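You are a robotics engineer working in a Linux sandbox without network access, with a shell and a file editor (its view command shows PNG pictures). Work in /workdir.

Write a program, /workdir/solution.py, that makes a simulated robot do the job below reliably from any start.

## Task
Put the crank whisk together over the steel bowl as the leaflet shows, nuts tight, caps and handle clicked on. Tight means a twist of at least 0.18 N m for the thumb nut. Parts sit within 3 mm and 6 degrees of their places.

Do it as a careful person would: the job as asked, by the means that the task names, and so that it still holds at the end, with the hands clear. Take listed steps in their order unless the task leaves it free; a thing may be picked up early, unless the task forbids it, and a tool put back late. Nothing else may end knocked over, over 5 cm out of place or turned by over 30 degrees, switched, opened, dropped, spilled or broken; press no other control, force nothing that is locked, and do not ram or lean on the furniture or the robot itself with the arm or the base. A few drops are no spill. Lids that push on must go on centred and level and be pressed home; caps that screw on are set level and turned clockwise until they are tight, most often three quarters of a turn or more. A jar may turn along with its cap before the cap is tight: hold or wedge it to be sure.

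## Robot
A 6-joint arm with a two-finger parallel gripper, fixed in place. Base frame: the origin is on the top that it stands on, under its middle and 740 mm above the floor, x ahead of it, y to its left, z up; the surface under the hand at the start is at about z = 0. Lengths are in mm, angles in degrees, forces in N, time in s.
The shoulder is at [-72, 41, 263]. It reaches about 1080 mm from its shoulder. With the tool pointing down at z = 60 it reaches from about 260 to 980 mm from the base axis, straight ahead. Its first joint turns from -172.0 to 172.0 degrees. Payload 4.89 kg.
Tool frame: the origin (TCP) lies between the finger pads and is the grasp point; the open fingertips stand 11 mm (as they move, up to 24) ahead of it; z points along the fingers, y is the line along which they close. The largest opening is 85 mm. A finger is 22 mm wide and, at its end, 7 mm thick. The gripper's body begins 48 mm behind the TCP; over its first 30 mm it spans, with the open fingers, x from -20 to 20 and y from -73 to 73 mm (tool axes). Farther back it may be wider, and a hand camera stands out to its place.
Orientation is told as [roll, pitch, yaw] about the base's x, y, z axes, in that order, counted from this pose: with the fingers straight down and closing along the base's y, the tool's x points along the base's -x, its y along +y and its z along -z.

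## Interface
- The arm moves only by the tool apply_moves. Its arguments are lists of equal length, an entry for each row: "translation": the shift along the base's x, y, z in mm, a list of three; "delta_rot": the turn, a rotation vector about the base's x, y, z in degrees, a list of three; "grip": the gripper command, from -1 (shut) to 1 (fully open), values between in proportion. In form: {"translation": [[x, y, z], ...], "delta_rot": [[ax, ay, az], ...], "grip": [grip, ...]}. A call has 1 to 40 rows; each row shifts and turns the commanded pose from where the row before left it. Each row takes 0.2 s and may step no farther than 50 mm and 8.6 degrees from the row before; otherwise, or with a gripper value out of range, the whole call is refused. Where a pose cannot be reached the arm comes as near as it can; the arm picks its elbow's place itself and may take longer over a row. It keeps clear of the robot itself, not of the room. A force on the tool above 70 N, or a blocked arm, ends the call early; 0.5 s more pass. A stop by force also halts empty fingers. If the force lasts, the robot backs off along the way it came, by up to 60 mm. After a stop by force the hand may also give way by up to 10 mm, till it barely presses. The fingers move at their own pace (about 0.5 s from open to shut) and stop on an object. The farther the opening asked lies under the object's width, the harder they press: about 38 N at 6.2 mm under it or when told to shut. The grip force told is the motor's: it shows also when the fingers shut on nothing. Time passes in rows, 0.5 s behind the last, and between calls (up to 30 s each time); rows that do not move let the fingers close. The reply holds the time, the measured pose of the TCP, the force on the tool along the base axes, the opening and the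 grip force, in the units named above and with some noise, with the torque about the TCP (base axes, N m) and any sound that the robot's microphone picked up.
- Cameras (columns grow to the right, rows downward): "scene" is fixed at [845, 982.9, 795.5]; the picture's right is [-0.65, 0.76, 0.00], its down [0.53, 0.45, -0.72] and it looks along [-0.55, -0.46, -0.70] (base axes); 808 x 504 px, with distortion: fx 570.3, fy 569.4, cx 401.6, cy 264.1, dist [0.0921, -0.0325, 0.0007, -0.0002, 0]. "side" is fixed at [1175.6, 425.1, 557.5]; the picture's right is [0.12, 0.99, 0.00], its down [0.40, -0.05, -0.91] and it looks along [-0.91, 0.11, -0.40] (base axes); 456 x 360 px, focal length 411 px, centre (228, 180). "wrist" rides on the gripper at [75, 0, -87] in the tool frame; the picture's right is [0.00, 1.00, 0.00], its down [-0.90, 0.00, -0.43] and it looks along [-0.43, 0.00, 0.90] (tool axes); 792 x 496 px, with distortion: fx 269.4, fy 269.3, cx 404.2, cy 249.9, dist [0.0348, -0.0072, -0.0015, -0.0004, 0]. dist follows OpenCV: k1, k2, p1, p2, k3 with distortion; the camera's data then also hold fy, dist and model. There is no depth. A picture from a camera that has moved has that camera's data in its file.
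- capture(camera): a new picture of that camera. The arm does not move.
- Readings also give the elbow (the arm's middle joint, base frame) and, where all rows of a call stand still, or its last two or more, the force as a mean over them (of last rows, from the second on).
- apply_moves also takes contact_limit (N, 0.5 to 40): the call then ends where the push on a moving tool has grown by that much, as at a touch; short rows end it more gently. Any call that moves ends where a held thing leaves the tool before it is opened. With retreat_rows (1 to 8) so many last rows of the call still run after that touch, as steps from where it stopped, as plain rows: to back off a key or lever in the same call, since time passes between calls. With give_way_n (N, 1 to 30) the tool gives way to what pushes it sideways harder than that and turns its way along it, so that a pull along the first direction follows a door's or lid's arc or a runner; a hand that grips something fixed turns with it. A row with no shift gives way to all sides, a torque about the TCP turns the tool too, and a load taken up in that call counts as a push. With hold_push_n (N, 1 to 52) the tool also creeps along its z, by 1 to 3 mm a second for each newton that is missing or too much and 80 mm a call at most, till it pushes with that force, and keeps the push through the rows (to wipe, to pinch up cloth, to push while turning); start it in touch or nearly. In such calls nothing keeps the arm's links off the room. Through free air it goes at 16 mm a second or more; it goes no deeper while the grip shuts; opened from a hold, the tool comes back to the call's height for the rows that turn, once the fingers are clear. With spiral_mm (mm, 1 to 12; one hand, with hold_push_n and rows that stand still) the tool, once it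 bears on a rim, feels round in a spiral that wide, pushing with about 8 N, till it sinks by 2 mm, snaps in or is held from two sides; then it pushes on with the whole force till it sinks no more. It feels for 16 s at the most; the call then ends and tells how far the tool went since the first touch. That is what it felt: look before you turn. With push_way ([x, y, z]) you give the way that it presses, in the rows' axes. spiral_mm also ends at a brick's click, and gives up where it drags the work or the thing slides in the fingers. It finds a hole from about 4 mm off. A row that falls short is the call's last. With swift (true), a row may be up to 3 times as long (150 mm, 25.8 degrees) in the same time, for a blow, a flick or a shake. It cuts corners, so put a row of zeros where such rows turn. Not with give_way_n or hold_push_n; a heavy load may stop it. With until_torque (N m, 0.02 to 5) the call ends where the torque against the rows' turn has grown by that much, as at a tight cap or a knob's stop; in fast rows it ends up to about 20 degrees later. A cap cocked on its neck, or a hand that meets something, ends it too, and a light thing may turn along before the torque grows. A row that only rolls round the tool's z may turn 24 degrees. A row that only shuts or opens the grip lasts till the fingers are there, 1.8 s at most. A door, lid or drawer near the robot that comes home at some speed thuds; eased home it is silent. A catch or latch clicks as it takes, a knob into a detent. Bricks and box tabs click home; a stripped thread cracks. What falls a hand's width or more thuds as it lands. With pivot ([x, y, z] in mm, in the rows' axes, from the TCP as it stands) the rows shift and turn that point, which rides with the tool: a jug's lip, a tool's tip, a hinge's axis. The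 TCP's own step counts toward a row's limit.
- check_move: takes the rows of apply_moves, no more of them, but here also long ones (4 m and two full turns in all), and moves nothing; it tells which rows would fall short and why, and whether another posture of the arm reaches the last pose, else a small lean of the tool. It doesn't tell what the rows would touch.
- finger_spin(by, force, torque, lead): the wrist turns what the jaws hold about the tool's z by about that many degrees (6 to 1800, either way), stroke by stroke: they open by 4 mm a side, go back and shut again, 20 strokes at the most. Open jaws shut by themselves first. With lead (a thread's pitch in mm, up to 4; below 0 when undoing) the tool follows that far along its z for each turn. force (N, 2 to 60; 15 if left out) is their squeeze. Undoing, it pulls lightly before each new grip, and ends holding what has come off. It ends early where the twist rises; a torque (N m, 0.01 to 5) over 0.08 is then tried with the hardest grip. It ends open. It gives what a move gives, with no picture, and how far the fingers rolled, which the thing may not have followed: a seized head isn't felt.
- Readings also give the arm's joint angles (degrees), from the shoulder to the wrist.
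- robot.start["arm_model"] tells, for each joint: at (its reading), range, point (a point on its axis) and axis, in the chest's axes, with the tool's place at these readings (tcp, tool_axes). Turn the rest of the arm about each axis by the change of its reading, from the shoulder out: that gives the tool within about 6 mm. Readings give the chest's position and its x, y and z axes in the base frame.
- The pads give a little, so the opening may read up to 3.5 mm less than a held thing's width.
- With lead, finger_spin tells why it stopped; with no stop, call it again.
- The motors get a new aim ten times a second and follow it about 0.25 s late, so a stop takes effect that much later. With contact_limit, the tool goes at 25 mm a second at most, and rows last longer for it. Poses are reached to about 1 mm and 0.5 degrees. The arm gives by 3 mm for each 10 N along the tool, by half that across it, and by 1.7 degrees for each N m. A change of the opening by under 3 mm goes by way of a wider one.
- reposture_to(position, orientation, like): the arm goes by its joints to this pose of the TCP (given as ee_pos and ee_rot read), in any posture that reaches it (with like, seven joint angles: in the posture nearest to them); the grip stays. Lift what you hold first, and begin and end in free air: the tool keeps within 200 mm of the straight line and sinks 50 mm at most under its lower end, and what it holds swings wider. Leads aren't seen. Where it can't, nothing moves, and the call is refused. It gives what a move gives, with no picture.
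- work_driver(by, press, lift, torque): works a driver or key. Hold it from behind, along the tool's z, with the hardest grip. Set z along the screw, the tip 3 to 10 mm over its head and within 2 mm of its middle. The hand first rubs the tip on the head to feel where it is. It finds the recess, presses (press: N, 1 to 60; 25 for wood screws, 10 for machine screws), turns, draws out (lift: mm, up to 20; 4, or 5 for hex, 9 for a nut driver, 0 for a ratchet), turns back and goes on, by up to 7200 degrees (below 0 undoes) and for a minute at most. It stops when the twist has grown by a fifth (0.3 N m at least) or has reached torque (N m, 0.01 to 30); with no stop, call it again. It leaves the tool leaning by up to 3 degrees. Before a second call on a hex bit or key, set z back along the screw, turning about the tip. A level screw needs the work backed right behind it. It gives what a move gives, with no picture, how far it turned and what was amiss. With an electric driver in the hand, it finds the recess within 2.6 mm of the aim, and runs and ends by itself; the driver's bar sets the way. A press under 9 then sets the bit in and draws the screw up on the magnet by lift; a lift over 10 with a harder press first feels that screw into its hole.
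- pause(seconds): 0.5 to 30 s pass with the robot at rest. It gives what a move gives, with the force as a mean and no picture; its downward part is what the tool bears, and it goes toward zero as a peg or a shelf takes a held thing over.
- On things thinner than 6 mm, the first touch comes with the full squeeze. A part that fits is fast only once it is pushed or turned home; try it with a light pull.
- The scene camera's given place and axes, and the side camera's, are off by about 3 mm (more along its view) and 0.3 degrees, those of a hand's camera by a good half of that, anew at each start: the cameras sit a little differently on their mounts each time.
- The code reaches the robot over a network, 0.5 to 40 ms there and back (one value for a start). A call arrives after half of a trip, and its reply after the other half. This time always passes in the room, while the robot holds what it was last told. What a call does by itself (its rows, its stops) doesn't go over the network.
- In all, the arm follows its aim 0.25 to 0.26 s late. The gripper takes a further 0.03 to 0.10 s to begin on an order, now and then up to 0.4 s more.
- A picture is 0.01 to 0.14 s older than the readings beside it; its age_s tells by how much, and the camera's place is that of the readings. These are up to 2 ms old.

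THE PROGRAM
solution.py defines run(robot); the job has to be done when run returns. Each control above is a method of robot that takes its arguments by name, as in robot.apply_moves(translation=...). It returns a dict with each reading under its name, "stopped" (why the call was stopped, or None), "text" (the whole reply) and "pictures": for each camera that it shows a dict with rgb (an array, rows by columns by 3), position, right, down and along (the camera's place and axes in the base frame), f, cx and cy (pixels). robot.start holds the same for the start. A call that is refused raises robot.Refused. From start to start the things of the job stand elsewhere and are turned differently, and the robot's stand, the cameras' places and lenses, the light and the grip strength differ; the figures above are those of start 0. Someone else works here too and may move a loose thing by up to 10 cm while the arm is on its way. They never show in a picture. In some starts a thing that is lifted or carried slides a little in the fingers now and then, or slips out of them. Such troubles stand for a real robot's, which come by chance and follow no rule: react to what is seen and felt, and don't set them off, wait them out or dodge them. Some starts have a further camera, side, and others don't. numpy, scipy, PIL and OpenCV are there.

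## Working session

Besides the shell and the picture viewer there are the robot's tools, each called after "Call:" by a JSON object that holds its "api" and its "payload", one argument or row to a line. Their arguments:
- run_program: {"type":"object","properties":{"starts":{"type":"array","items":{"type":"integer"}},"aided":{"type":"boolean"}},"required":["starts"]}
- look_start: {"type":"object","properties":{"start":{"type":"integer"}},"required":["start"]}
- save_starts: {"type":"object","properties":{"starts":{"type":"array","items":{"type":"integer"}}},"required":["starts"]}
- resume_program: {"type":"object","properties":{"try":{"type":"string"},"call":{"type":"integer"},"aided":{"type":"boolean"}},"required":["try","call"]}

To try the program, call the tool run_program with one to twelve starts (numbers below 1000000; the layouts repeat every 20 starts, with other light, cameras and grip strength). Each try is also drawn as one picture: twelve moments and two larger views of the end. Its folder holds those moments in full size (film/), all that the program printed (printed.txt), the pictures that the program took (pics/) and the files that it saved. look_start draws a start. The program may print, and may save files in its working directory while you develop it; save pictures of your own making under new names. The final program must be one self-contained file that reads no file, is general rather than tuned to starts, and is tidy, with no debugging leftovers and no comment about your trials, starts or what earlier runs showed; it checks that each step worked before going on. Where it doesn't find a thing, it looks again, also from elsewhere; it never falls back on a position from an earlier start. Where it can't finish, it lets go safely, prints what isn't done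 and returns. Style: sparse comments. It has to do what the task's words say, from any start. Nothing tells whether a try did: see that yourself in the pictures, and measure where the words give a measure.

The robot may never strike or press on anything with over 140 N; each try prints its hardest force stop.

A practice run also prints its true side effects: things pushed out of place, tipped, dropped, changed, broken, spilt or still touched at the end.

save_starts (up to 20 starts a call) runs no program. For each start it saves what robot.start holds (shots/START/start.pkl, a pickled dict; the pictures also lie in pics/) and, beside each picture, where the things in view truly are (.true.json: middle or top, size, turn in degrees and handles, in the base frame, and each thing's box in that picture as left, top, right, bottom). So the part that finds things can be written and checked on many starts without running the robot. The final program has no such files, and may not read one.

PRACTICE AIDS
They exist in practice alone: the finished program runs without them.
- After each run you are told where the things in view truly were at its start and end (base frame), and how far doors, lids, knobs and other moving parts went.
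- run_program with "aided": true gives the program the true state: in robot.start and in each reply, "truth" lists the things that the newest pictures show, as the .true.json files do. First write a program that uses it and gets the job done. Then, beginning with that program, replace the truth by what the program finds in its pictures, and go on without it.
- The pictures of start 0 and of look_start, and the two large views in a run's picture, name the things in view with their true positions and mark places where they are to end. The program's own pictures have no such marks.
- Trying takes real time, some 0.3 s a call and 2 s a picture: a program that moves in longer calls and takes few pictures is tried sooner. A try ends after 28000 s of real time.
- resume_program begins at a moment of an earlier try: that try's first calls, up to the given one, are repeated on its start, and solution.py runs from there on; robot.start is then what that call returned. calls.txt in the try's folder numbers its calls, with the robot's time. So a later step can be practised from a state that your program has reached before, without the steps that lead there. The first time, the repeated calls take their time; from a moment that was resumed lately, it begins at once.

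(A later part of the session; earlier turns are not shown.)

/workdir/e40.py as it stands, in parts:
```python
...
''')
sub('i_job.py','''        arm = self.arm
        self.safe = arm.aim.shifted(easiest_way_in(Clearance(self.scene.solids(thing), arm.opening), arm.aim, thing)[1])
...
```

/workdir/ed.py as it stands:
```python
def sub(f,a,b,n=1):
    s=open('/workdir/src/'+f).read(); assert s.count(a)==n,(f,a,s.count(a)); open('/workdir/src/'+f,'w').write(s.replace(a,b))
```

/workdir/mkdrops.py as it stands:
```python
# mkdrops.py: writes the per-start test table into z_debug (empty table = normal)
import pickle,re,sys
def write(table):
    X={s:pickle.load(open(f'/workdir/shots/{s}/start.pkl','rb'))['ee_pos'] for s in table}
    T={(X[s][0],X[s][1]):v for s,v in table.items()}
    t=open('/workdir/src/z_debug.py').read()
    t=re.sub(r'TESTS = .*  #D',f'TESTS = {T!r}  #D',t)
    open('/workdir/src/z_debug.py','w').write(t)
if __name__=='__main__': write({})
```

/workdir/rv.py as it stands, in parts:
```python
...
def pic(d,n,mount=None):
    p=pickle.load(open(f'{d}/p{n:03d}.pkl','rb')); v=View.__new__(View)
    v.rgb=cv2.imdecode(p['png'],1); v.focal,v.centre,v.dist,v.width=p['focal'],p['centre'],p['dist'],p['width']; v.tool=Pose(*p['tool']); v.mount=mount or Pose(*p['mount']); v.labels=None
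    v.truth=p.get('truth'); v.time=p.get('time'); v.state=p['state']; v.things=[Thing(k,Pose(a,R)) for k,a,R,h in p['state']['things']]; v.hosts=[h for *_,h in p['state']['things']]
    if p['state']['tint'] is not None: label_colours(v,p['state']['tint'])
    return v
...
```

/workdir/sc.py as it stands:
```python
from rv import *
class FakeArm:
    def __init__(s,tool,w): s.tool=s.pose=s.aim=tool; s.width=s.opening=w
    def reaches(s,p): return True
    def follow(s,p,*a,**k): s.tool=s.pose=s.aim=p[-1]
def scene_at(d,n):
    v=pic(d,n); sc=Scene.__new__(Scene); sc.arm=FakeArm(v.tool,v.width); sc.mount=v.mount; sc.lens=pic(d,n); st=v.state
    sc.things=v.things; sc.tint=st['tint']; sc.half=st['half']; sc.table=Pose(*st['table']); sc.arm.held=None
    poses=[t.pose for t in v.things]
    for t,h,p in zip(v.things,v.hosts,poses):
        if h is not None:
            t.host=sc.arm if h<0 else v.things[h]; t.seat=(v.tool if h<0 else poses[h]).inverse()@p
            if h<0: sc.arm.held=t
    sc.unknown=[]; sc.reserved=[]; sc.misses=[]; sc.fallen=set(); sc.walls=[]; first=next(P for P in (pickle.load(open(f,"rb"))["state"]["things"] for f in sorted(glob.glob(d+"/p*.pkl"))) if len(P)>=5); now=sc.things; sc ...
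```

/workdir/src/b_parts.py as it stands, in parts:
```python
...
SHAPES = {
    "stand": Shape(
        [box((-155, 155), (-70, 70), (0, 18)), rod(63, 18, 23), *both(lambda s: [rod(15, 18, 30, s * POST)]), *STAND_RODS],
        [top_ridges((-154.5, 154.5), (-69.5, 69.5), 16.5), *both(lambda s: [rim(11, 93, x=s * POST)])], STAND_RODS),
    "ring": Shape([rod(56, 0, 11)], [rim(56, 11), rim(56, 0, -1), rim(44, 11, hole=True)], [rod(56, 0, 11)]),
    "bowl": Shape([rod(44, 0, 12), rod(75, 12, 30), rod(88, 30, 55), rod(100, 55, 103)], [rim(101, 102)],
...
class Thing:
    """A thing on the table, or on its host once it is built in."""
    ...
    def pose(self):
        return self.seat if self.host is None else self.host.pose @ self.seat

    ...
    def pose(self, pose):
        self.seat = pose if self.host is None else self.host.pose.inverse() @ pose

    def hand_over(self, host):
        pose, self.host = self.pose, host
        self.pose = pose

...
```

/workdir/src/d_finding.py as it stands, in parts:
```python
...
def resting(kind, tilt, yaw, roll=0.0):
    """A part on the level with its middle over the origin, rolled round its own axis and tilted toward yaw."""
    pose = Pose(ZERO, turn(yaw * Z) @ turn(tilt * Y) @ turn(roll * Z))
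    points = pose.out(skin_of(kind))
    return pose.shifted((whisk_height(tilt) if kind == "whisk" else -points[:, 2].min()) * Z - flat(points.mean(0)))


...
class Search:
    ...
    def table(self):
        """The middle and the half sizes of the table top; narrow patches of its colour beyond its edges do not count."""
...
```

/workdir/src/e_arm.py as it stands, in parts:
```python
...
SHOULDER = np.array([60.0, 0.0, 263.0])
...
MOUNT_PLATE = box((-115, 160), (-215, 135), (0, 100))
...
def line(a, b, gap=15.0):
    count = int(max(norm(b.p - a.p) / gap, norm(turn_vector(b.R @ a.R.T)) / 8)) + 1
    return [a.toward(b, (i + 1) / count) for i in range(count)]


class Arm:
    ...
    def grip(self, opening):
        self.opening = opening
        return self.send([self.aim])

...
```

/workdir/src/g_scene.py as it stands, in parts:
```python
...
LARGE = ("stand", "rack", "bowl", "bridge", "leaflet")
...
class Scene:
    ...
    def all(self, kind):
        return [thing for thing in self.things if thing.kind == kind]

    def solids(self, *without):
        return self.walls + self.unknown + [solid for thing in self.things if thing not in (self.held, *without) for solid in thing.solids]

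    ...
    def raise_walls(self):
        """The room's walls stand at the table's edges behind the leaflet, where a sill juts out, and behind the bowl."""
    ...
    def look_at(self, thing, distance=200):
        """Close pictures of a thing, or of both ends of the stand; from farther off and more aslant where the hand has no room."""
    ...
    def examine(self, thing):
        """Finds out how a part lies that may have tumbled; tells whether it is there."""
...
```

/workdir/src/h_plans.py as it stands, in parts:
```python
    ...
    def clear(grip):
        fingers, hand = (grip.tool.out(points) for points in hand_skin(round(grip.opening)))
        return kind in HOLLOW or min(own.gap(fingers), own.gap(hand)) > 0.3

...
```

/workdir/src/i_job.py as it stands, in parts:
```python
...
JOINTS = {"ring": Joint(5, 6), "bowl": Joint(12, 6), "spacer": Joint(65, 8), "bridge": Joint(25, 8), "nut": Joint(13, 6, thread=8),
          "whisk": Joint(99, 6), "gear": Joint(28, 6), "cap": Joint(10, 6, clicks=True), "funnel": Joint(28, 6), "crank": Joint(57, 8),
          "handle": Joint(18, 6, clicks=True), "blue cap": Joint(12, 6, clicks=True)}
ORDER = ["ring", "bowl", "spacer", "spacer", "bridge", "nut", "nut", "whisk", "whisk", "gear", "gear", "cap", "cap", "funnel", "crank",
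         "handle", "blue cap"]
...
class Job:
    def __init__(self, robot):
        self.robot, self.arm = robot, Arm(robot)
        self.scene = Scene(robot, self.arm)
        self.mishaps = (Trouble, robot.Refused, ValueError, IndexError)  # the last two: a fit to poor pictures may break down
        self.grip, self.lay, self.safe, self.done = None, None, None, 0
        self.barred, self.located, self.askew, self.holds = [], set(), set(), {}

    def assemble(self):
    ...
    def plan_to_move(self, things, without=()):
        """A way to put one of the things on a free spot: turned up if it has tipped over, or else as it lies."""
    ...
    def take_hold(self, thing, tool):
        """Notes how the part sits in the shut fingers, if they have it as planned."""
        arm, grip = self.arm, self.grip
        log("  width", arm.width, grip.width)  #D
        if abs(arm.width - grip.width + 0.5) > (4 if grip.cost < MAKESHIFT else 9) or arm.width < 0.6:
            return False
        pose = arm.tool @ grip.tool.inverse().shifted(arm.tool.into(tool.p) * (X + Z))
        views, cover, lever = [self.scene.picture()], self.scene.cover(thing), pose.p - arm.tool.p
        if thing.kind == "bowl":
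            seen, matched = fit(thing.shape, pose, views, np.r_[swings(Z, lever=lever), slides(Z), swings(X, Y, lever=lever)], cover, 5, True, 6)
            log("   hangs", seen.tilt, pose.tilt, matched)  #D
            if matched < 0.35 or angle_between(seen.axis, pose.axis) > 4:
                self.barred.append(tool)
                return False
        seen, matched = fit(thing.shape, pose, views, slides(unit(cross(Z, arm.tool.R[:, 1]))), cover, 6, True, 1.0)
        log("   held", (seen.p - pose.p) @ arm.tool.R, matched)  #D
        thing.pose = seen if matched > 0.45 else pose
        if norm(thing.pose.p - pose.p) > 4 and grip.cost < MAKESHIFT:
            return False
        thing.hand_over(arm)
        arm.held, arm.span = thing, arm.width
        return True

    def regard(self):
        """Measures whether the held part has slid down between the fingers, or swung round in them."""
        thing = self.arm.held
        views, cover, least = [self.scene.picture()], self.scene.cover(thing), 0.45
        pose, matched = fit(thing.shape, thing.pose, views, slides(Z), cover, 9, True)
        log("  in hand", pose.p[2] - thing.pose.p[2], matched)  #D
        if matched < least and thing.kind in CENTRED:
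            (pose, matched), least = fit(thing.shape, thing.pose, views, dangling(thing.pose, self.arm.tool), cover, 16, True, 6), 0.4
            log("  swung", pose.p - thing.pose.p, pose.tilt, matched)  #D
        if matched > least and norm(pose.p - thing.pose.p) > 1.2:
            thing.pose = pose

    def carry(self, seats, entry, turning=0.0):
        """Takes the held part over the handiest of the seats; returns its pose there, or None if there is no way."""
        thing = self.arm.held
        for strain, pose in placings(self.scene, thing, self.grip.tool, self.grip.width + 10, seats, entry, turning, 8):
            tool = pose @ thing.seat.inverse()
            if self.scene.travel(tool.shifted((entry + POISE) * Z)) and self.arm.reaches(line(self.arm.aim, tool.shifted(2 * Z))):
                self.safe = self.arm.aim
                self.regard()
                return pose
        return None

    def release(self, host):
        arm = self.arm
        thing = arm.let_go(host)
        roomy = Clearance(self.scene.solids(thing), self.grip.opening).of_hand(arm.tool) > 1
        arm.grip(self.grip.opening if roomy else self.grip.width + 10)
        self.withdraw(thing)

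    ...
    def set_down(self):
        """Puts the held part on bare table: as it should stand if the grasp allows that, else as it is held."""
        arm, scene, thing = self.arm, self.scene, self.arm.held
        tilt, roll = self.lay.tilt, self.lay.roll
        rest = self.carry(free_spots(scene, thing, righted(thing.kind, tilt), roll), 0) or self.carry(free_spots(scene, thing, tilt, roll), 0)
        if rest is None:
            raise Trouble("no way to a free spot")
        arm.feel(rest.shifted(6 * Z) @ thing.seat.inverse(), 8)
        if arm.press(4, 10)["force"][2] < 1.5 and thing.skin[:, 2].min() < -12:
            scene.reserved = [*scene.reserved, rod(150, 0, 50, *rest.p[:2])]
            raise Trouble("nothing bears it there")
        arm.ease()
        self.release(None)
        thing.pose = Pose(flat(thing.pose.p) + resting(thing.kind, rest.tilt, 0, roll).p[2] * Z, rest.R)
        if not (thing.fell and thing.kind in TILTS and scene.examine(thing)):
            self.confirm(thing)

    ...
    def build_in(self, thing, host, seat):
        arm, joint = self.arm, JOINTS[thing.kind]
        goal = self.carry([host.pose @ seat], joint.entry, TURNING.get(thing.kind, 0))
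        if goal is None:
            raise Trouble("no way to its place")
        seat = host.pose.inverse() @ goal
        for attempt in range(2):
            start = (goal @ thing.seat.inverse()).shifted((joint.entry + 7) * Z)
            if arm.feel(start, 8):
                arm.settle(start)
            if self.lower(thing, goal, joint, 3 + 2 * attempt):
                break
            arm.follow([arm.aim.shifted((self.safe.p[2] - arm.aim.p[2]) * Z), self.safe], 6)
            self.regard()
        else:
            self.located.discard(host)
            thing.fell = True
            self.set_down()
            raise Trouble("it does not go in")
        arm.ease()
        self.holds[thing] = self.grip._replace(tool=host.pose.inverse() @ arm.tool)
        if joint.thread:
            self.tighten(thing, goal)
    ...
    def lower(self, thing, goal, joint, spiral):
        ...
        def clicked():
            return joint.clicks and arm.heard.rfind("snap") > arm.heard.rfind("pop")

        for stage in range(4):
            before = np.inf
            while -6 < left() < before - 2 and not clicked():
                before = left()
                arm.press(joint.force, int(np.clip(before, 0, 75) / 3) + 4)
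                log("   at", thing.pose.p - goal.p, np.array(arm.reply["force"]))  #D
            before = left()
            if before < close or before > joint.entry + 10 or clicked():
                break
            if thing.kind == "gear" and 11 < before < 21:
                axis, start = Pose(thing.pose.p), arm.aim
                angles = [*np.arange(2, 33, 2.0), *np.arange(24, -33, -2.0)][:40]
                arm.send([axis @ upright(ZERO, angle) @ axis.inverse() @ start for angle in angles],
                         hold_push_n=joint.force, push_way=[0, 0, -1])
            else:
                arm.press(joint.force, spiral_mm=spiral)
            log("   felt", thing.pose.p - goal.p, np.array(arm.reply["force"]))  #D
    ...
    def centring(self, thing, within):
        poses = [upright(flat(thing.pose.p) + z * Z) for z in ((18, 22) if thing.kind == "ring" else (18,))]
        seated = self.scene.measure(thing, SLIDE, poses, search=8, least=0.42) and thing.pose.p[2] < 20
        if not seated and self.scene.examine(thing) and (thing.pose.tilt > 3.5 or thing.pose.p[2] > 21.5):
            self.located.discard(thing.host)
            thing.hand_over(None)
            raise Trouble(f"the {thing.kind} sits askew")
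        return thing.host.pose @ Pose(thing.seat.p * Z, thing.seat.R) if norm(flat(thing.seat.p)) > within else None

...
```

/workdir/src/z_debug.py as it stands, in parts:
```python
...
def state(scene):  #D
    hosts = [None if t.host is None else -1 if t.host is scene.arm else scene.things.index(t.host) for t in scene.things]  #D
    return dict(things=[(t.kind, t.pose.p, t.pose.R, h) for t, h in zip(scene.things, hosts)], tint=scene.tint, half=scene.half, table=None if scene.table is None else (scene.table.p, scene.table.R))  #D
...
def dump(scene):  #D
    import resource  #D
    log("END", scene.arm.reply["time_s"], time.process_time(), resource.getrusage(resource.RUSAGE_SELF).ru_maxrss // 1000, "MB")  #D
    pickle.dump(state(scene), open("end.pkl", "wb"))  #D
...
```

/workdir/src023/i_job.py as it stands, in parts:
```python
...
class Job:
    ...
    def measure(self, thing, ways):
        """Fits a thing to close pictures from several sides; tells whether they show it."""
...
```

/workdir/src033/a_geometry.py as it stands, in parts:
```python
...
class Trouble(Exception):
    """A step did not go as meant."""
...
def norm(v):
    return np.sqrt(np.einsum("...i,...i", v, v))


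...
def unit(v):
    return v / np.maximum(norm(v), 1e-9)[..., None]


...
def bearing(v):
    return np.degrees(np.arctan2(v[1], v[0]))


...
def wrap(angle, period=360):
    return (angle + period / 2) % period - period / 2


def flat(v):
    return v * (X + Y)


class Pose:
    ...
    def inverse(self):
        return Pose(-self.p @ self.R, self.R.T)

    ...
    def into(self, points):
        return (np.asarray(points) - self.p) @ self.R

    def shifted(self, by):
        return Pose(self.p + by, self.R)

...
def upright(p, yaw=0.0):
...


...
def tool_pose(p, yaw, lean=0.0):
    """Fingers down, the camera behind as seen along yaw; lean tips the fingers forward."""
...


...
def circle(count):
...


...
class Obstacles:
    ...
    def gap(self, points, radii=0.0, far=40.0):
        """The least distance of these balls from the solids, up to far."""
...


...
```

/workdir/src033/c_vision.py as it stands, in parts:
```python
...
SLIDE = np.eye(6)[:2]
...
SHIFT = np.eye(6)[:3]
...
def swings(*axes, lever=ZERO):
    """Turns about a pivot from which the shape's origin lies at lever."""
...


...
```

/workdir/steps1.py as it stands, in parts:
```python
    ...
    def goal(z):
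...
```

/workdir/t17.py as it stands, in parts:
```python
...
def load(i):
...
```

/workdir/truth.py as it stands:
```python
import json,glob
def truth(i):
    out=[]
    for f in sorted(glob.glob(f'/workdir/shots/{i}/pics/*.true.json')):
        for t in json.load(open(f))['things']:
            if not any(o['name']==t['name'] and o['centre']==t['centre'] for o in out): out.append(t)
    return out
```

```bash
cd /workdir; cat > e41.py <<'E'
from ed import sub
sub('i_job.py','''        poses = [upright(flat(thing.pose.p) + z * Z) for z in ((18, 22) if thing.kind == "ring" else (18,))]
        seated = self.scene.measure(thing, SLIDE, poses, search=8, least=0.42) and thing.pose.p[2] < 20
        if not seated and self.scene.examine(thing) and (thing.pose.tilt > 3.5 or thing.pose.p[2] > 21.5):
''','''        """Checks that the ring or the bowl lies level; returns where it must go if it is off the stand's middle."""
        scene, level = self.scene, upright(flat(thing.pose.p) + 18 * Z)
        if thing.kind == "ring":
            seen = scene.measure(thing, np.r_[SHIFT, swings(X, Y)], [level, level.shifted(4 * Z)], search=8, least=0.6)
            askew = (seen or scene.examine(thing)) and (thing.pose.tilt > 1.6 or thing.pose.p[2] > 20.2)
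        else:
            seen = scene.measure(thing, SLIDE, [level], search=8, least=0.42)
            askew = not seen and scene.examine(thing) and (thing.pose.tilt > 3.5 or thing.pose.p[2] > 21.5)
        if askew:
''')
sub('i_job.py','''        thing.pose = seen if matched > 0.45 else pose
''','''        thing.pose, self.plainness = seen if matched > 0.45 else pose, matched
''')
sub('i_job.py','''        """Measures whether the held part has slid down between the fingers, or swung round in them."""
''','''        """Measures how the held part has slid or swung in the fingers; tells whether it is still made out there."""
''')
sub('i_job.py','''        if matched > least and norm(pose.p - thing.pose.p) > 1.2:
            thing.pose = pose
''','''        if matched > least and norm(pose.p - thing.pose.p) > 1.2:
            thing.pose = pose
        return matched > min(0.4 * self.plainness, 0.24)
''')
sub('i_job.py','''                self.safe = self.arm.aim
                self.regard()
                return pose
''','''                self.safe = self.arm.aim
                return pose
''')
sub('i_job.py','''            raise Trouble("no way to a free spot")
''','''            raise Trouble("no way to a free spot")
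        self.regard()
''')
sub('i_job.py','''        for attempt in range(2):
            start = (goal @ thing.seat.inverse()).shifted((joint.entry + 7) * Z)
''','''        for attempt in range(2):
            if not self.regard():
                thing.fell = True
                raise Trouble("it has shifted in the fingers")
            start = (goal @ thing.seat.inverse()).shifted((joint.entry + 7) * Z)
''')
sub('i_job.py','''self.safe], 6)
            self.regard()
''','''self.safe], 6)
''')
sub('i_job.py','''        self.grip, self.lay, self.safe, self.done = None, None, None, 0
''','''        self.grip, self.lay, self.plainness = None, None, 0.0  # of the held part: how it is held, how it lay, how well it was seen
        self.safe, self.done = None, 0
''')
sub('i_job.py','''            if before < close or before > joint.entry + 10 or clicked():
''','''            if before < close or before > min(joint.entry + 10, 85) or clicked():
''')
E
python3 e41.py; python3 mkdrops.py; python3 build.py
cat > lay.py <<'E'
from sc import *
def layouts():
    out={}
    for d in sorted(glob.glob('runs/031_*')+glob.glob('runs/033_*')):
        k=int(d.split('start')[1])%20
        for f in sorted(glob.glob(d+'/p*.pkl')):
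            st=pickle.load(open(f,'rb'))['state']
            if len(st['things'])>=20: break
        T=Pose(*st['table']); things=[(a,Pose(p,R)) for a,p,R,h in st['things']]
        leaf=[p for a,p in things if a=='leaflet'][0]; bowl=[p for a,p in things if a=='bowl'][0]
        # frame: y toward the leaflet's edge, origin on that edge at the wall corner behind the bowl
        yaw=min((T.yaw+90*i for i in range(4)),key=lambda y:abs(wrap(y-leaf.yaw)))
        F=upright(T.p,yaw); long=st['half'].max()
        s=np.sign(F.into(bowl.p)[0]); F=F@Pose([s*(long-675),st['half'].min()-432,0])
        out[k]=dict(F=F,side=s,things=[(a,F.inverse()@p) for a,p in things],robot=F.inverse())
    return out
if __name__=='__main__':
    L=layouts(); pickle.dump({k:dict(F=(v['F'].p,v['F'].R),side=v['side'],things=[(a,p.p,p.R) for a,p in v['things']]) for k,v in L.items()},open('layouts.pkl','wb'))
    im=np.full((1000,1500,3),255,np.uint8); P=lambda p:(int(750+p[0]),int(480-p[1]))
    cv2.rectangle(im,P((-675,-432)),P((675,432)),(0,0,0),1)
    for k,v in sorted(L.items()):
        g=lambda a:[p for b,p in v['things'] if b==a][0]
        r=v['robot']; print(k,int(v['side']),'robot',r.out(flat(SHOULDER))[:2].round(),round(r.yaw),*[f"{a} {g(a).p[:2].round()} {g(a).yaw%180:.0f}" for a in ('stand','rack','leaflet')],'far',round(max(norm(flat(p.p-r.out(SHOULDER))) for a,p in v['things'] if a in JOINTS)))
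        cv2.circle(im,P(r.out(SHOULDER)),8,(0,0,0),-1); cv2.line(im,P(r.out(SHOULDER)),P(r.out(SHOULDER+60*X)),(0,0,0),2)
        for a,p in v['things']:
            col={'stand':(128,128,0),'rack':(0,100,200),'bridge':(150,150,150),'bowl':(200,0,200),'ring':(0,0,255),'whisk':(0,160,0),'funnel':(0,165,255),'crank':(0,0,150)}.get(a,(255,0,0))
            if a in('stand','rack','bridge'):
                h=SHAPES[a].solids[0].half; cv2.polylines(im,[np.int32([P(p.out(np.array([x*h[0],y*h[1],0]))) for x,y in((1,1),(1,-1),(-1,-1),(-1,1))])],True,col,1)
            elif a=='whisk': cv2.line(im,P(p.out(32*Z)),P(p.out(-99*Z)),col,2)
            elif a!='leaflet': cv2.circle(im,P(p.p),{'bowl':100,'ring':56}.get(a,5),col,1 if a in('bowl','ring') else -1)
    cv2.imwrite('v/a.png',im)
E
python3 lay.py
```

```text
2318 lines
0 -1 robot [-342. -373.] -45 stand [ -16. -132.] 109 rack [317. 126.] 0 leaflet [ -1. 226.] 0 far 983
1 -1 robot [-327. -324.] 0 stand [ -8. -34.] 4 rack [315. 131.] 0 leaflet [ 22. 213.] 0 far 944
2 -1 robot [-349. -284.] 45 stand [ -51. -124.] 103 rack [309. 112.] 5 leaflet [  3. 228.] 2 far 951
3 -1 robot [-348. -285.] 45 stand [  0. -53.] 180 rack [290.  96.] 174 leaflet [-24. 217.] 0 far 948
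4 -1 robot [-337. -291.] 45 stand [ -7. -42.] 176 rack [327. 110.] 180 leaflet [  2. 224.] 180 far 954
5 -1 robot [-399. -232.] 45 stand [ -12. -119.] 119 rack [306. 129.] 166 leaflet [-18. 223.] 178 far 959
6 -1 robot [-396. -233.] 45 stand [ -9. -51.] 6 rack [302. 120.] 15 leaflet [ -2. 230.] 180 far 944
7 -1 robot [-398. -240.] 45 stand [ -3. -47.] 180 rack [300. 113.] 179 leaflet [ -2. 225.] 0 far 1002
8 -1 robot [-389. -323.] 0 stand [-25. -45.] 178 rack [303. 132.] 180 leaflet [-14. 234.] 0 far 886
9 -1 robot [-373. -165.] -1 stand [ -83. -125.] 88 rack [323. 125.] 1 leaflet [ 43. 218.] 2 far 877
10 -1 robot [-331. -175.] 0 stand [-29. -50.] 1 rack [313. 131.] 0 leaflet [ 90. 207.] 178 far 839
11 -1 robot [-351. -263.] 90 stand [ -7. -28.] 0 rack [287. 161.] 177 leaflet [-11. 231.] 0 far 906
12 -1 robot [-334. -277.] 0 stand [ -83. -139.] 83 rack [349. 129.] 176 leaflet [ 41. 226.] 2 far 940
13 -1 robot [ 508. -264.] 90 stand [ -91. -148.] 84 rack [312. 138.] 3 leaflet [ -2. 231.] 0 far 920
14 -1 robot [-394. -164.] -1 stand [-14. -44.] 179 rack [305. 124.] 0 leaflet [ 22. 232.] 178 far 949
15 -1 robot [-400. -257.] 90 stand [ -75. -177.] 103 rack [290. 139.] 163 leaflet [ -6. 234.] 180 far 897
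16 -1 robot [-245. -372.] -45 stand [  3. -46.] 1 rack [318. 124.] 180 leaflet [ -3. 210.] 2 far 935
17 -1 robot [-394. -270.] 0 stand [-26. -36.] 1 rack [291. 138.] 0 leaflet [-20. 235.] 0 far 945
18 -1 robot [-383. -271.] 0 stand [  12. -212.] 70 rack [332. 138.] 3 leaflet [ 36. 228.] 2 far 933
19 -1 robot [-387. -324.] 0 stand [ -20. -241.] 18 rack [312. 126.] 180 leaflet [-11. 229.] 180 far 963
```

View /workdir/v/a.png

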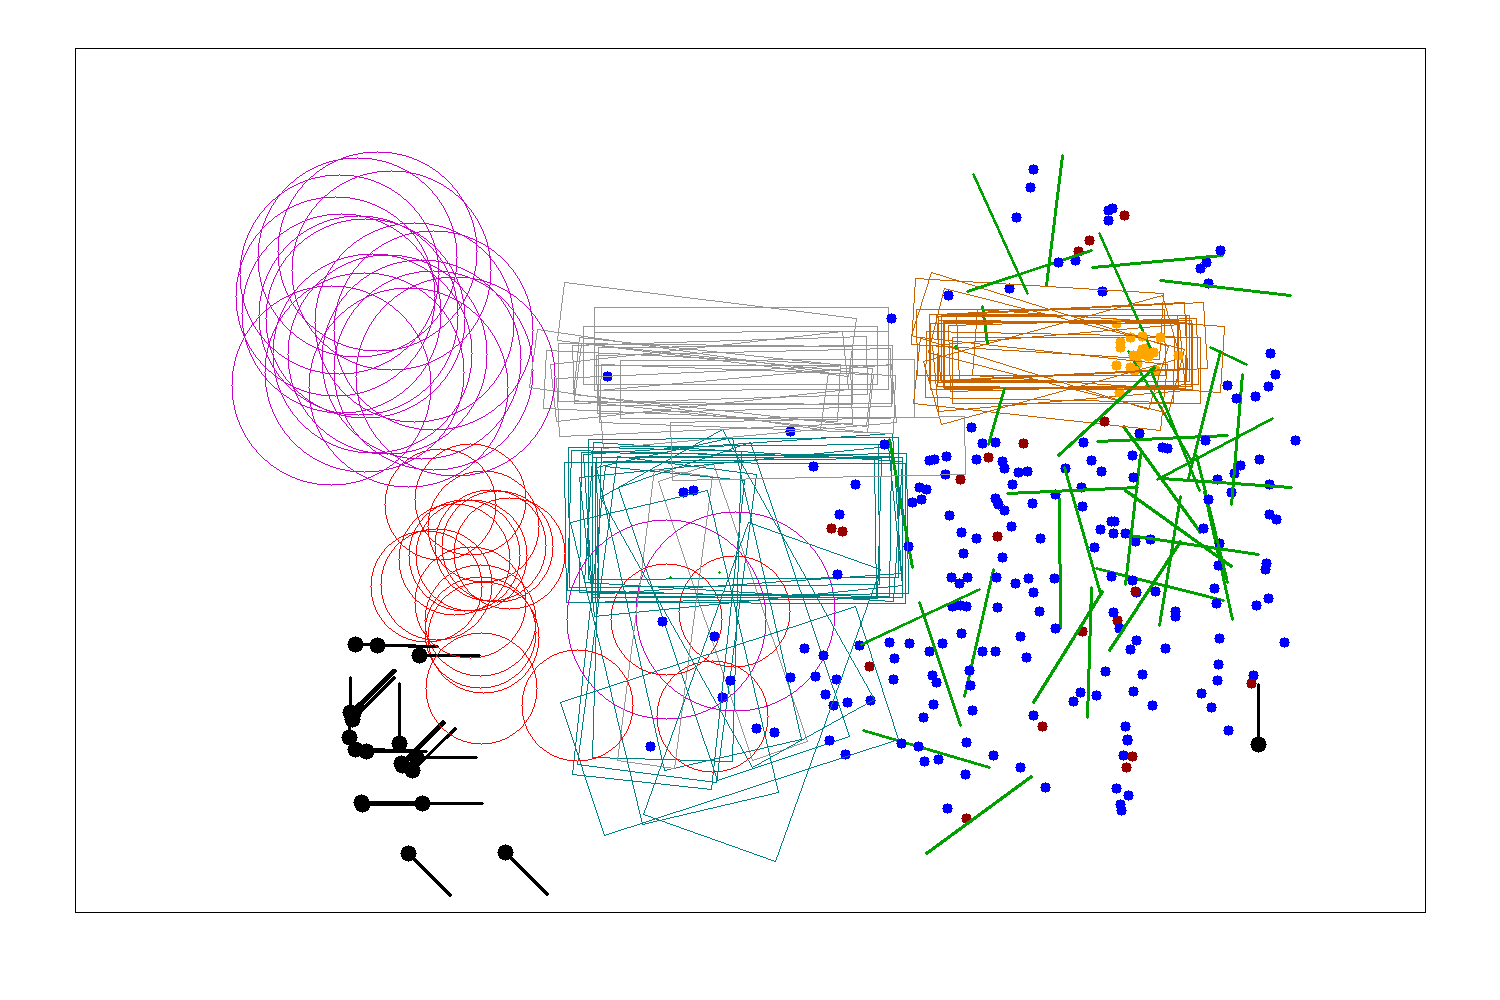

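```bash
cd /workdir; cat > syn.py <<'E'
from sc import *
import dev
LAY=pickle.load(open('layouts.pkl','rb'))
def base_scene(k,kinds=('stand','rack','leaflet','bowl','bridge','ring','funnel')):
    d=[x for x in glob.glob('runs/031_*')+glob.glob('runs/033_*') if int(x.split('start')[1])%20==k][0]
    n=next(i for i in range(5,60) if len(pickle.load(open(f'{d}/p{i:03d}.pkl','rb'))['state']['things'])>=5)
    sc,v=scene_at(d,n); F=Pose(*LAY[k]['F'])
    sc.table,sc.half=F,np.array([675.,432.]); sc.walls=[]
    first=[Thing(a,Pose(p,R)) for a,p,R,h in v.state['things']]; sc.things=first; sc.raise_walls()
    sc.things=first+[Thing(a,F@Pose(p,R)) for a,p,R in LAY[k]['things'] if a in kinds and a not in LARGE]
    sc.arm.tool=sc.arm.aim=sc.arm.pose=v.tool
    return sc,F
def job_of(sc):
    j=Job.__new__(Job); j.scene,j.arm,j.barred=sc,sc.arm,[]; return j
E
cat > t84.py <<'E'
from syn import *
import time
from multiprocessing import Pool
def one(a):
    k,kind=a
    sc,F=base_scene(k,()); j=job_of(sc); rack=sc.all('rack')[0]; out=[]
    around=Obstacles(rack.solids+sc.all('leaflet')[0].solids+sc.all('bridge')[0].solids)
    for x in range(190,560,35):
        for y in range(60,320,35):
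            t=Thing(kind,Pose(F.out(np.array([x,y,0.]))))
            if norm(flat(t.pose.p-SHOULDER))>1005 or around.gap(t.skin)<8: continue
            sc.things.append(t); p=j.plan_to_move([t]); sc.things.remove(t)
            out.append((x,y,p and p.cost,norm(flat(t.pose.p-SHOULDER))))
    return k,kind,out,(F.inverse()@rack.pose).p
if __name__=='__main__':
    t0=time.time()
    with Pool(2) as P: R=P.map(one,[(k,'gear') for k in (0,1,4,7,11,14,15,17)],1)
    pickle.dump(R,open('t84.pkl','wb'))
    for k,kind,out,rp in R:
        print('layout',k,kind,'rack',rp[:2].round()); G={(x,y):c for x,y,c,r in out}
        for y in range(305,50,-35): print(''.join('  .' if (x,y) not in G else '  X' if G[x,y] is None else '%3d'%G[x,y] for x in range(190,560,35)))
    print(time.time()-t0)
E
timeout 570 python3 t84.py > t84.out; python3 - <<'E'
L=open('/workdir/t84.out').read().splitlines(); B=[L[i:i+9] for i in range(0,len(L)-1,9)]
for i in range(0,len(B),4):
    for r in zip(*B[i:i+4]): print(' | '.join(x.ljust(34) for x in r))
print(L[-1:])
E
```

```text
layout 0 gear rack [320. 127.]     | layout 1 gear rack [318. 131.]     | layout 4 gear rack [327. 108.]     | layout 7 gear rack [300. 113.]    
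  .  .  8  3  2  2  .  .  .  .  .  |   .  .  .  3  1  1  2  3  .  .  .  |   .  .  4  1  1  2  2  2  3  .  .  |   .  .  4  1  1  1  2  3  .  .  . 
  .  .  3  1  2  2  3  .  .  .  .  |   .  .  .  2  1  1  2  2  3  .  .  |   .  .  2  1  1  1  2  2  3  .  .  |   .  .  2  1  1  1  2  2  .  .  . 
  .  .  4  1  2  3  4  8  .  .  .  |   .  .  .  4  2  2  2  3  5  6  .  |   .  .  1  1  1  1  1  2  3  3  .  |   .  .  1  1  1  1  2  3  3  .  . 
  .  .  3  3  3  5 20 24  X  .  .  |   .  .  .  3  3  3  5 16 24 10  .  |   .  .  3  2  2  2  2  3  5  4  .  |   .  .  3  2  2  3  3  4  7  5  . 
  .  .  .  .  .  .  .  .  X  X  .  |   .  .  .  .  .  .  .  .  X 25  5  |   .  .  .  .  .  .  .  . 24 10  4  |   .  .  .  .  .  .  .  . 25  5  . 
  .  .  .  .  .  .  .  . 33 24  .  |   .  .  .  .  .  .  .  . 19  9  3  |   .  .  .  .  .  .  .  .  . 25  5  |   .  .  .  .  .  .  .  .  X  8  . 
  .  .  .  .  .  .  .  . 23  5  4  |   .  .  .  .  .  .  .  .  5  4  2  |   .  .  .  .  .  .  .  .  .  9  4  |   .  .  .  .  .  .  .  . 21  5  3 
  3  3  3  3  3  3  3  3  2  2  3  |   5  3  3  3  3  3  3  3  2  1  2  |   .  .  .  .  .  .  .  .  .  2  2  |   .  .  .  .  .  .  .  .  3  2  3 
layout 11 gear rack [287. 158.]    | layout 14 gear rack [304. 122.]    | layout 15 gear rack [289. 135.]    | layout 17 gear rack [289. 133.]   
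  .  .  3  1  1  1  2  2  3  .  .  |   .  .  .  3  1  1  1  2  3  .  .  |   .  .  3  1  2  2  2  .  .  .  .  |   .  6  2  1  2  2  2  .  .  .  . 
  .  .  2  1  1  1  2  2  3  .  .  |   .  .  .  2  1  1  1  2  2  3  .  |   .  .  2  1  1  2  2  3  .  .  .  |   .  3  1  1  1  2  2  3  .  .  . 
  .  .  9  3  3  3  3  4  3  3  .  |   .  .  .  2  1  1  1  2  2  3  .  |   .  .  4  2  1  1  2  3  3  .  .  |   .  8  3  2  2  2  3  5  5  .  . 
  .  .  .  .  .  .  . 18  3  3  3  |   .  .  5  3  3  3  3  3  3  2  4  |   .  .  .  3  3  3  4  4  4  .  .  |   5  3  3  3  3  5  7 16 23  .  . 
  .  .  .  .  .  .  . 25 15  3  3  |   .  .  .  .  .  .  .  . 24  4  3  |   .  .  .  .  .  .  . 10  5  4  .  |   .  .  .  .  .  .  .  X 31  7  . 
  .  .  .  .  .  .  .  8  5  2  2  |   .  .  .  .  .  .  .  . 18  4  3  |   .  .  .  .  .  .  .  . 13  5  .  |   .  .  .  .  .  .  .  . 23  5  . 
  3  3  3  .  .  .  .  3  1  2  2  |   .  .  .  .  .  .  .  .  6  2  2  |   3  .  .  .  .  .  . 19  6  3  3  |   .  .  .  .  .  .  .  .  4  3  3 
  1  2  2  2  2  2  2  1  1  1  2  |   .  .  .  3  3  3  3  3  2  2  2  |   2  2  2  3  .  .  .  3  3  2  3  |   3  3  3  3  3  3  3  2  2  2  3 
['320.0916028022766']
```

```bash
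cd /workdir; cat dev.py | head -20; cat > paper.py <<'E'
# paper.py a b : the job with a perfect arm and perfect sight on made-up layouts a..b
import os; os.environ['OMP_NUM_THREADS']=os.environ['OPENBLAS_NUM_THREADS']='1'
from rv import *
import dev,time,types
LAY=pickle.load(open('/workdir/layouts.pkl','rb')); LOG=[]
def text(x): return np.round(x,1) if isinstance(x,(float,np.ndarray,np.floating)) else x
dev.log=lambda *a:LOG.append(' '.join(str(text(x)) for x in a))
def made_up(seed):
    r=np.random.default_rng(seed)
    while True:
        a,b=r.integers(20,size=2); F=Pose(*LAY[a]['F']); F=F.shifted(np.r_[r.uniform(-25,25,2),0])
        T={}
        for k,p,R in LAY[b]['things']: T.setdefault(k,Pose(p,R))
        if b in (9,13): T.update(bowl=upright(np.array([-380.,190,0])),ring=upright(np.array([-280.,-60,0])),bridge=upright(np.array([0.,110,0])))
        things=[]
        for k in ('stand','rack','leaflet','bridge','bowl','ring'):
            j=0 if k=='leaflet' else 12
            things.append(Thing(k,F@upright(flat(T[k].p)+np.r_[r.uniform(-j,j,2),0],T[k].yaw+r.uniform(-j,j)/4)))
        rack=things[1]; s=np.sign((F.inverse()@rack.pose).R[0,0]); things.append(Thing('funnel',rack.pose@Pose([80*s,0,84])))
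        def free(t,others,g): return Obstacles([MOUNT_PLATE,*[x for o in others for x in o.solids]]).gap(t.skin)>g
        if not all(free(t,things[:i],4) for i,t in enumerate(things[:6]) if t.kind!='leaflet'): continue
        if max(norm(flat(t.pose.p-SHOULDER)) for t in things)>940 or norm(flat(things[5].pose.p-SHOULDER))<150: continue
        for k in ['whisk','whisk','crank','handle','blue cap']+2*['gear','nut','cap','spacer']:
            for _ in range(999):
                p=np.r_[r.uniform(30,545),r.uniform(-350,310),0]
                if p[1]>60 and r.random()<.55: continue
                t=Thing(k,F@resting(k,85 if k=='whisk' else 0,r.uniform(0,360)).shifted(p))
                if 200<norm(flat(t.pose.p-SHOULDER))<985 and free(t,things,10): things.append(t); break
        return F,things,(a,b)
class PArm(Arm):
    def __init__(s,tool):
        s.at=s.aim=tool; s.opening=85.; s.heard=''; s.held=s.lost=None; s.span=0; s.reply=dict(stopped=None,force=[0,0,4.],time_s=0.)
    tool=pose=property(lambda s:s.at); width=property(lambda s:s.span if s.held else s.opening)
    def send(s,poses,**o): s.at=s.aim=poses[-1]; return s.reply
    def reaches(s,poses): return True
    def follow(s,poses,step,**o): s.send(poses)
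    def feel(s,goal,*a): s.send([goal]); return True
    def settle(s,goal,*a): s.send([goal])
    def ease(s): pass
class PScene(Scene):
    def picture(s): return s.lens
    def survey(s): pass
    def measure(s,thing,*a,**k):
        n=len(s.look_at(thing)) if thing.kind not in('whisk','bridge','crank','ring') else 3
        if n<2: LOG.append(f'FEW VIEWS {thing.kind} {n}')
        return True
    def examine(s,t): return True
    def seek(s,t): s.tries=getattr(s,'tries',0)+1; assert s.tries<2,'dead end '+t.kind
class PJob(Job):
    def confirm(s,t): pass
    def regard(s): return True
    def in_sight(s,*a): return True
    def take_hold(s,t,tool): t.hand_over(s.arm); s.arm.held,s.arm.span=t,s.grip.width; return True
    def lower(s,t,goal,joint,sp): s.arm.send([goal@t.seat.inverse()]); return True
    def tighten(s,t,goal): s.release(None)
def setup(seed):
    F,things,ab=made_up(seed); v=pic('/workdir/runs/033_start55',1)
    arm=PArm(tool_pose(flat(SHOULDER)+unit(flat(things[1].pose.p-SHOULDER))*550+350*Z,bearing(things[1].pose.p)))
    keep=dev.Arm,dev.Scene; sc=PScene.__new__(PScene); dev.Arm,dev.Scene=(lambda r:arm),(lambda r,a:sc)
    j=PJob(types.SimpleNamespace(Refused=KeyError)); dev.Arm,dev.Scene=keep
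    sc.arm,sc.lens,sc.mount,sc.things,sc.table,sc.half=arm,v,v.mount,things,F,np.array([675.,432.])
    sc.walls,sc.unknown,sc.reserved,sc.misses,sc.fallen=[],[],[],[],set(); sc.raise_walls()
    return j,F,ab
def one(seed):
    LOG.clear(); t0=time.process_time(); j,F,ab=setup(seed); end='ok'
    try: j.assemble()
    except Exception as e: end=f'FAIL {e!r} done {j.done} '+str([(F.into(t.pose.p)[:2].round().tolist(),round(norm(flat(t.pose.p-SHOULDER)))) for t in j.scene.all(ORDER[min(j.done,16)]) if t.host is None])
    os.makedirs('/workdir/paper',exist_ok=True); open(f'/workdir/paper/{seed}.txt','w').write('\n'.join(LOG))
    P=[l.split() for l in LOG if l.startswith('  plan')]; hard=[(l.split()[1],re.search(r'(\S+) \[',l)[1]) for l in LOG if l.startswith('  plan') and float(re.search(r'(\S+) \[',l)[1])>19]
    return f"{seed} {int(ab[0])}/{int(ab[1])} {end} picks {len(P)} hard {hard} {[l[:40] for l in LOG if l.startswith(('TROUBLE','FEW','  drag','  rack'))][:5]} {time.process_time()-t0:.0f}s"
import re
if __name__=='__main__':
    from multiprocessing import Pool
    seeds=range(int(sys.argv[1]),int(sys.argv[2])) if len(sys.argv)==3 else list(map(int,sys.argv[2:]))
    with Pool(2) as P:
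        for r in P.imap_unordered(one,seeds): print(r,flush=True)
E
timeout 500 python3 paper.py 0 4 2>&1 | tail -20 | cut -c1-400
```

```text
import glob,pickle,sys,os
for _f in sorted(glob.glob('/workdir/src/*.py')): exec(compile(open(_f).read(),_f,'exec'))
np.set_printoptions(precision=2,suppress=True,linewidth=170)
def nominal():
    s,c=np.sin(np.radians(25.46)),np.cos(np.radians(25.46))
    return Pose([75,0,-87],np.c_[[0,1,0],[-c,0,-s],[-s,0,c]])
def loadview(n,mount):
    p=pickle.load(open(n if n.endswith('.pkl') else n+'.pkl','rb'))
    return View(p,Pose(p['ee_pos'],Rotation.from_euler('xyz',p['ee_rot'],degrees=True).as_matrix()@DOWN),p.get('grip') or 85,mount)
def overlay(view,items,scale=3,pad=25,solids=(),creases=False,size=None):
    tr=[Trace(view,sh,pose,solids,3,creases) for sh,pose in items]
    px=np.vstack([t.pixel for t in tr])
    if not len(px): px=view.project(items[0][1].p)[None]
    H,W=view.rgb.shape[:2]
    lo=np.clip(px.min(0)-pad,0,[W-9,H-9]).astype(int); hi=np.clip(px.max(0)+pad,lo+8,[W,H]).astype(int)
    if size: scale=min(size/(hi-lo).max(),8)
    im=cv2.resize(view.rgb[lo[1]:hi[1],lo[0]:hi[0],::-1].copy(),None,fx=scale,fy=scale,interpolation=cv2.INTER_CUBIC)
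    for q in px: cv2.circle(im,tuple(np.rint(((q-lo+.5)*scale-.5)*8).astype(int).tolist()),8,(255,0,255),-1,cv2.LINE_AA,3)
    return im
def sheet(ims,cols,name='/workdir/v/a.png'):
0 0/2 ok picks 18 hard [] [] 72s
1 1/5 ok picks 18 hard [] [] 76s
2 11/10 ok picks 18 hard [] [] 70s
3 16/1 ok picks 18 hard [] ['  drag [ 67.4 512.  142.3] [ 0.  0. -1.]', '  drag [ 67.4 512.  142.3] [ 0.  0. -1.]'] 118s
```

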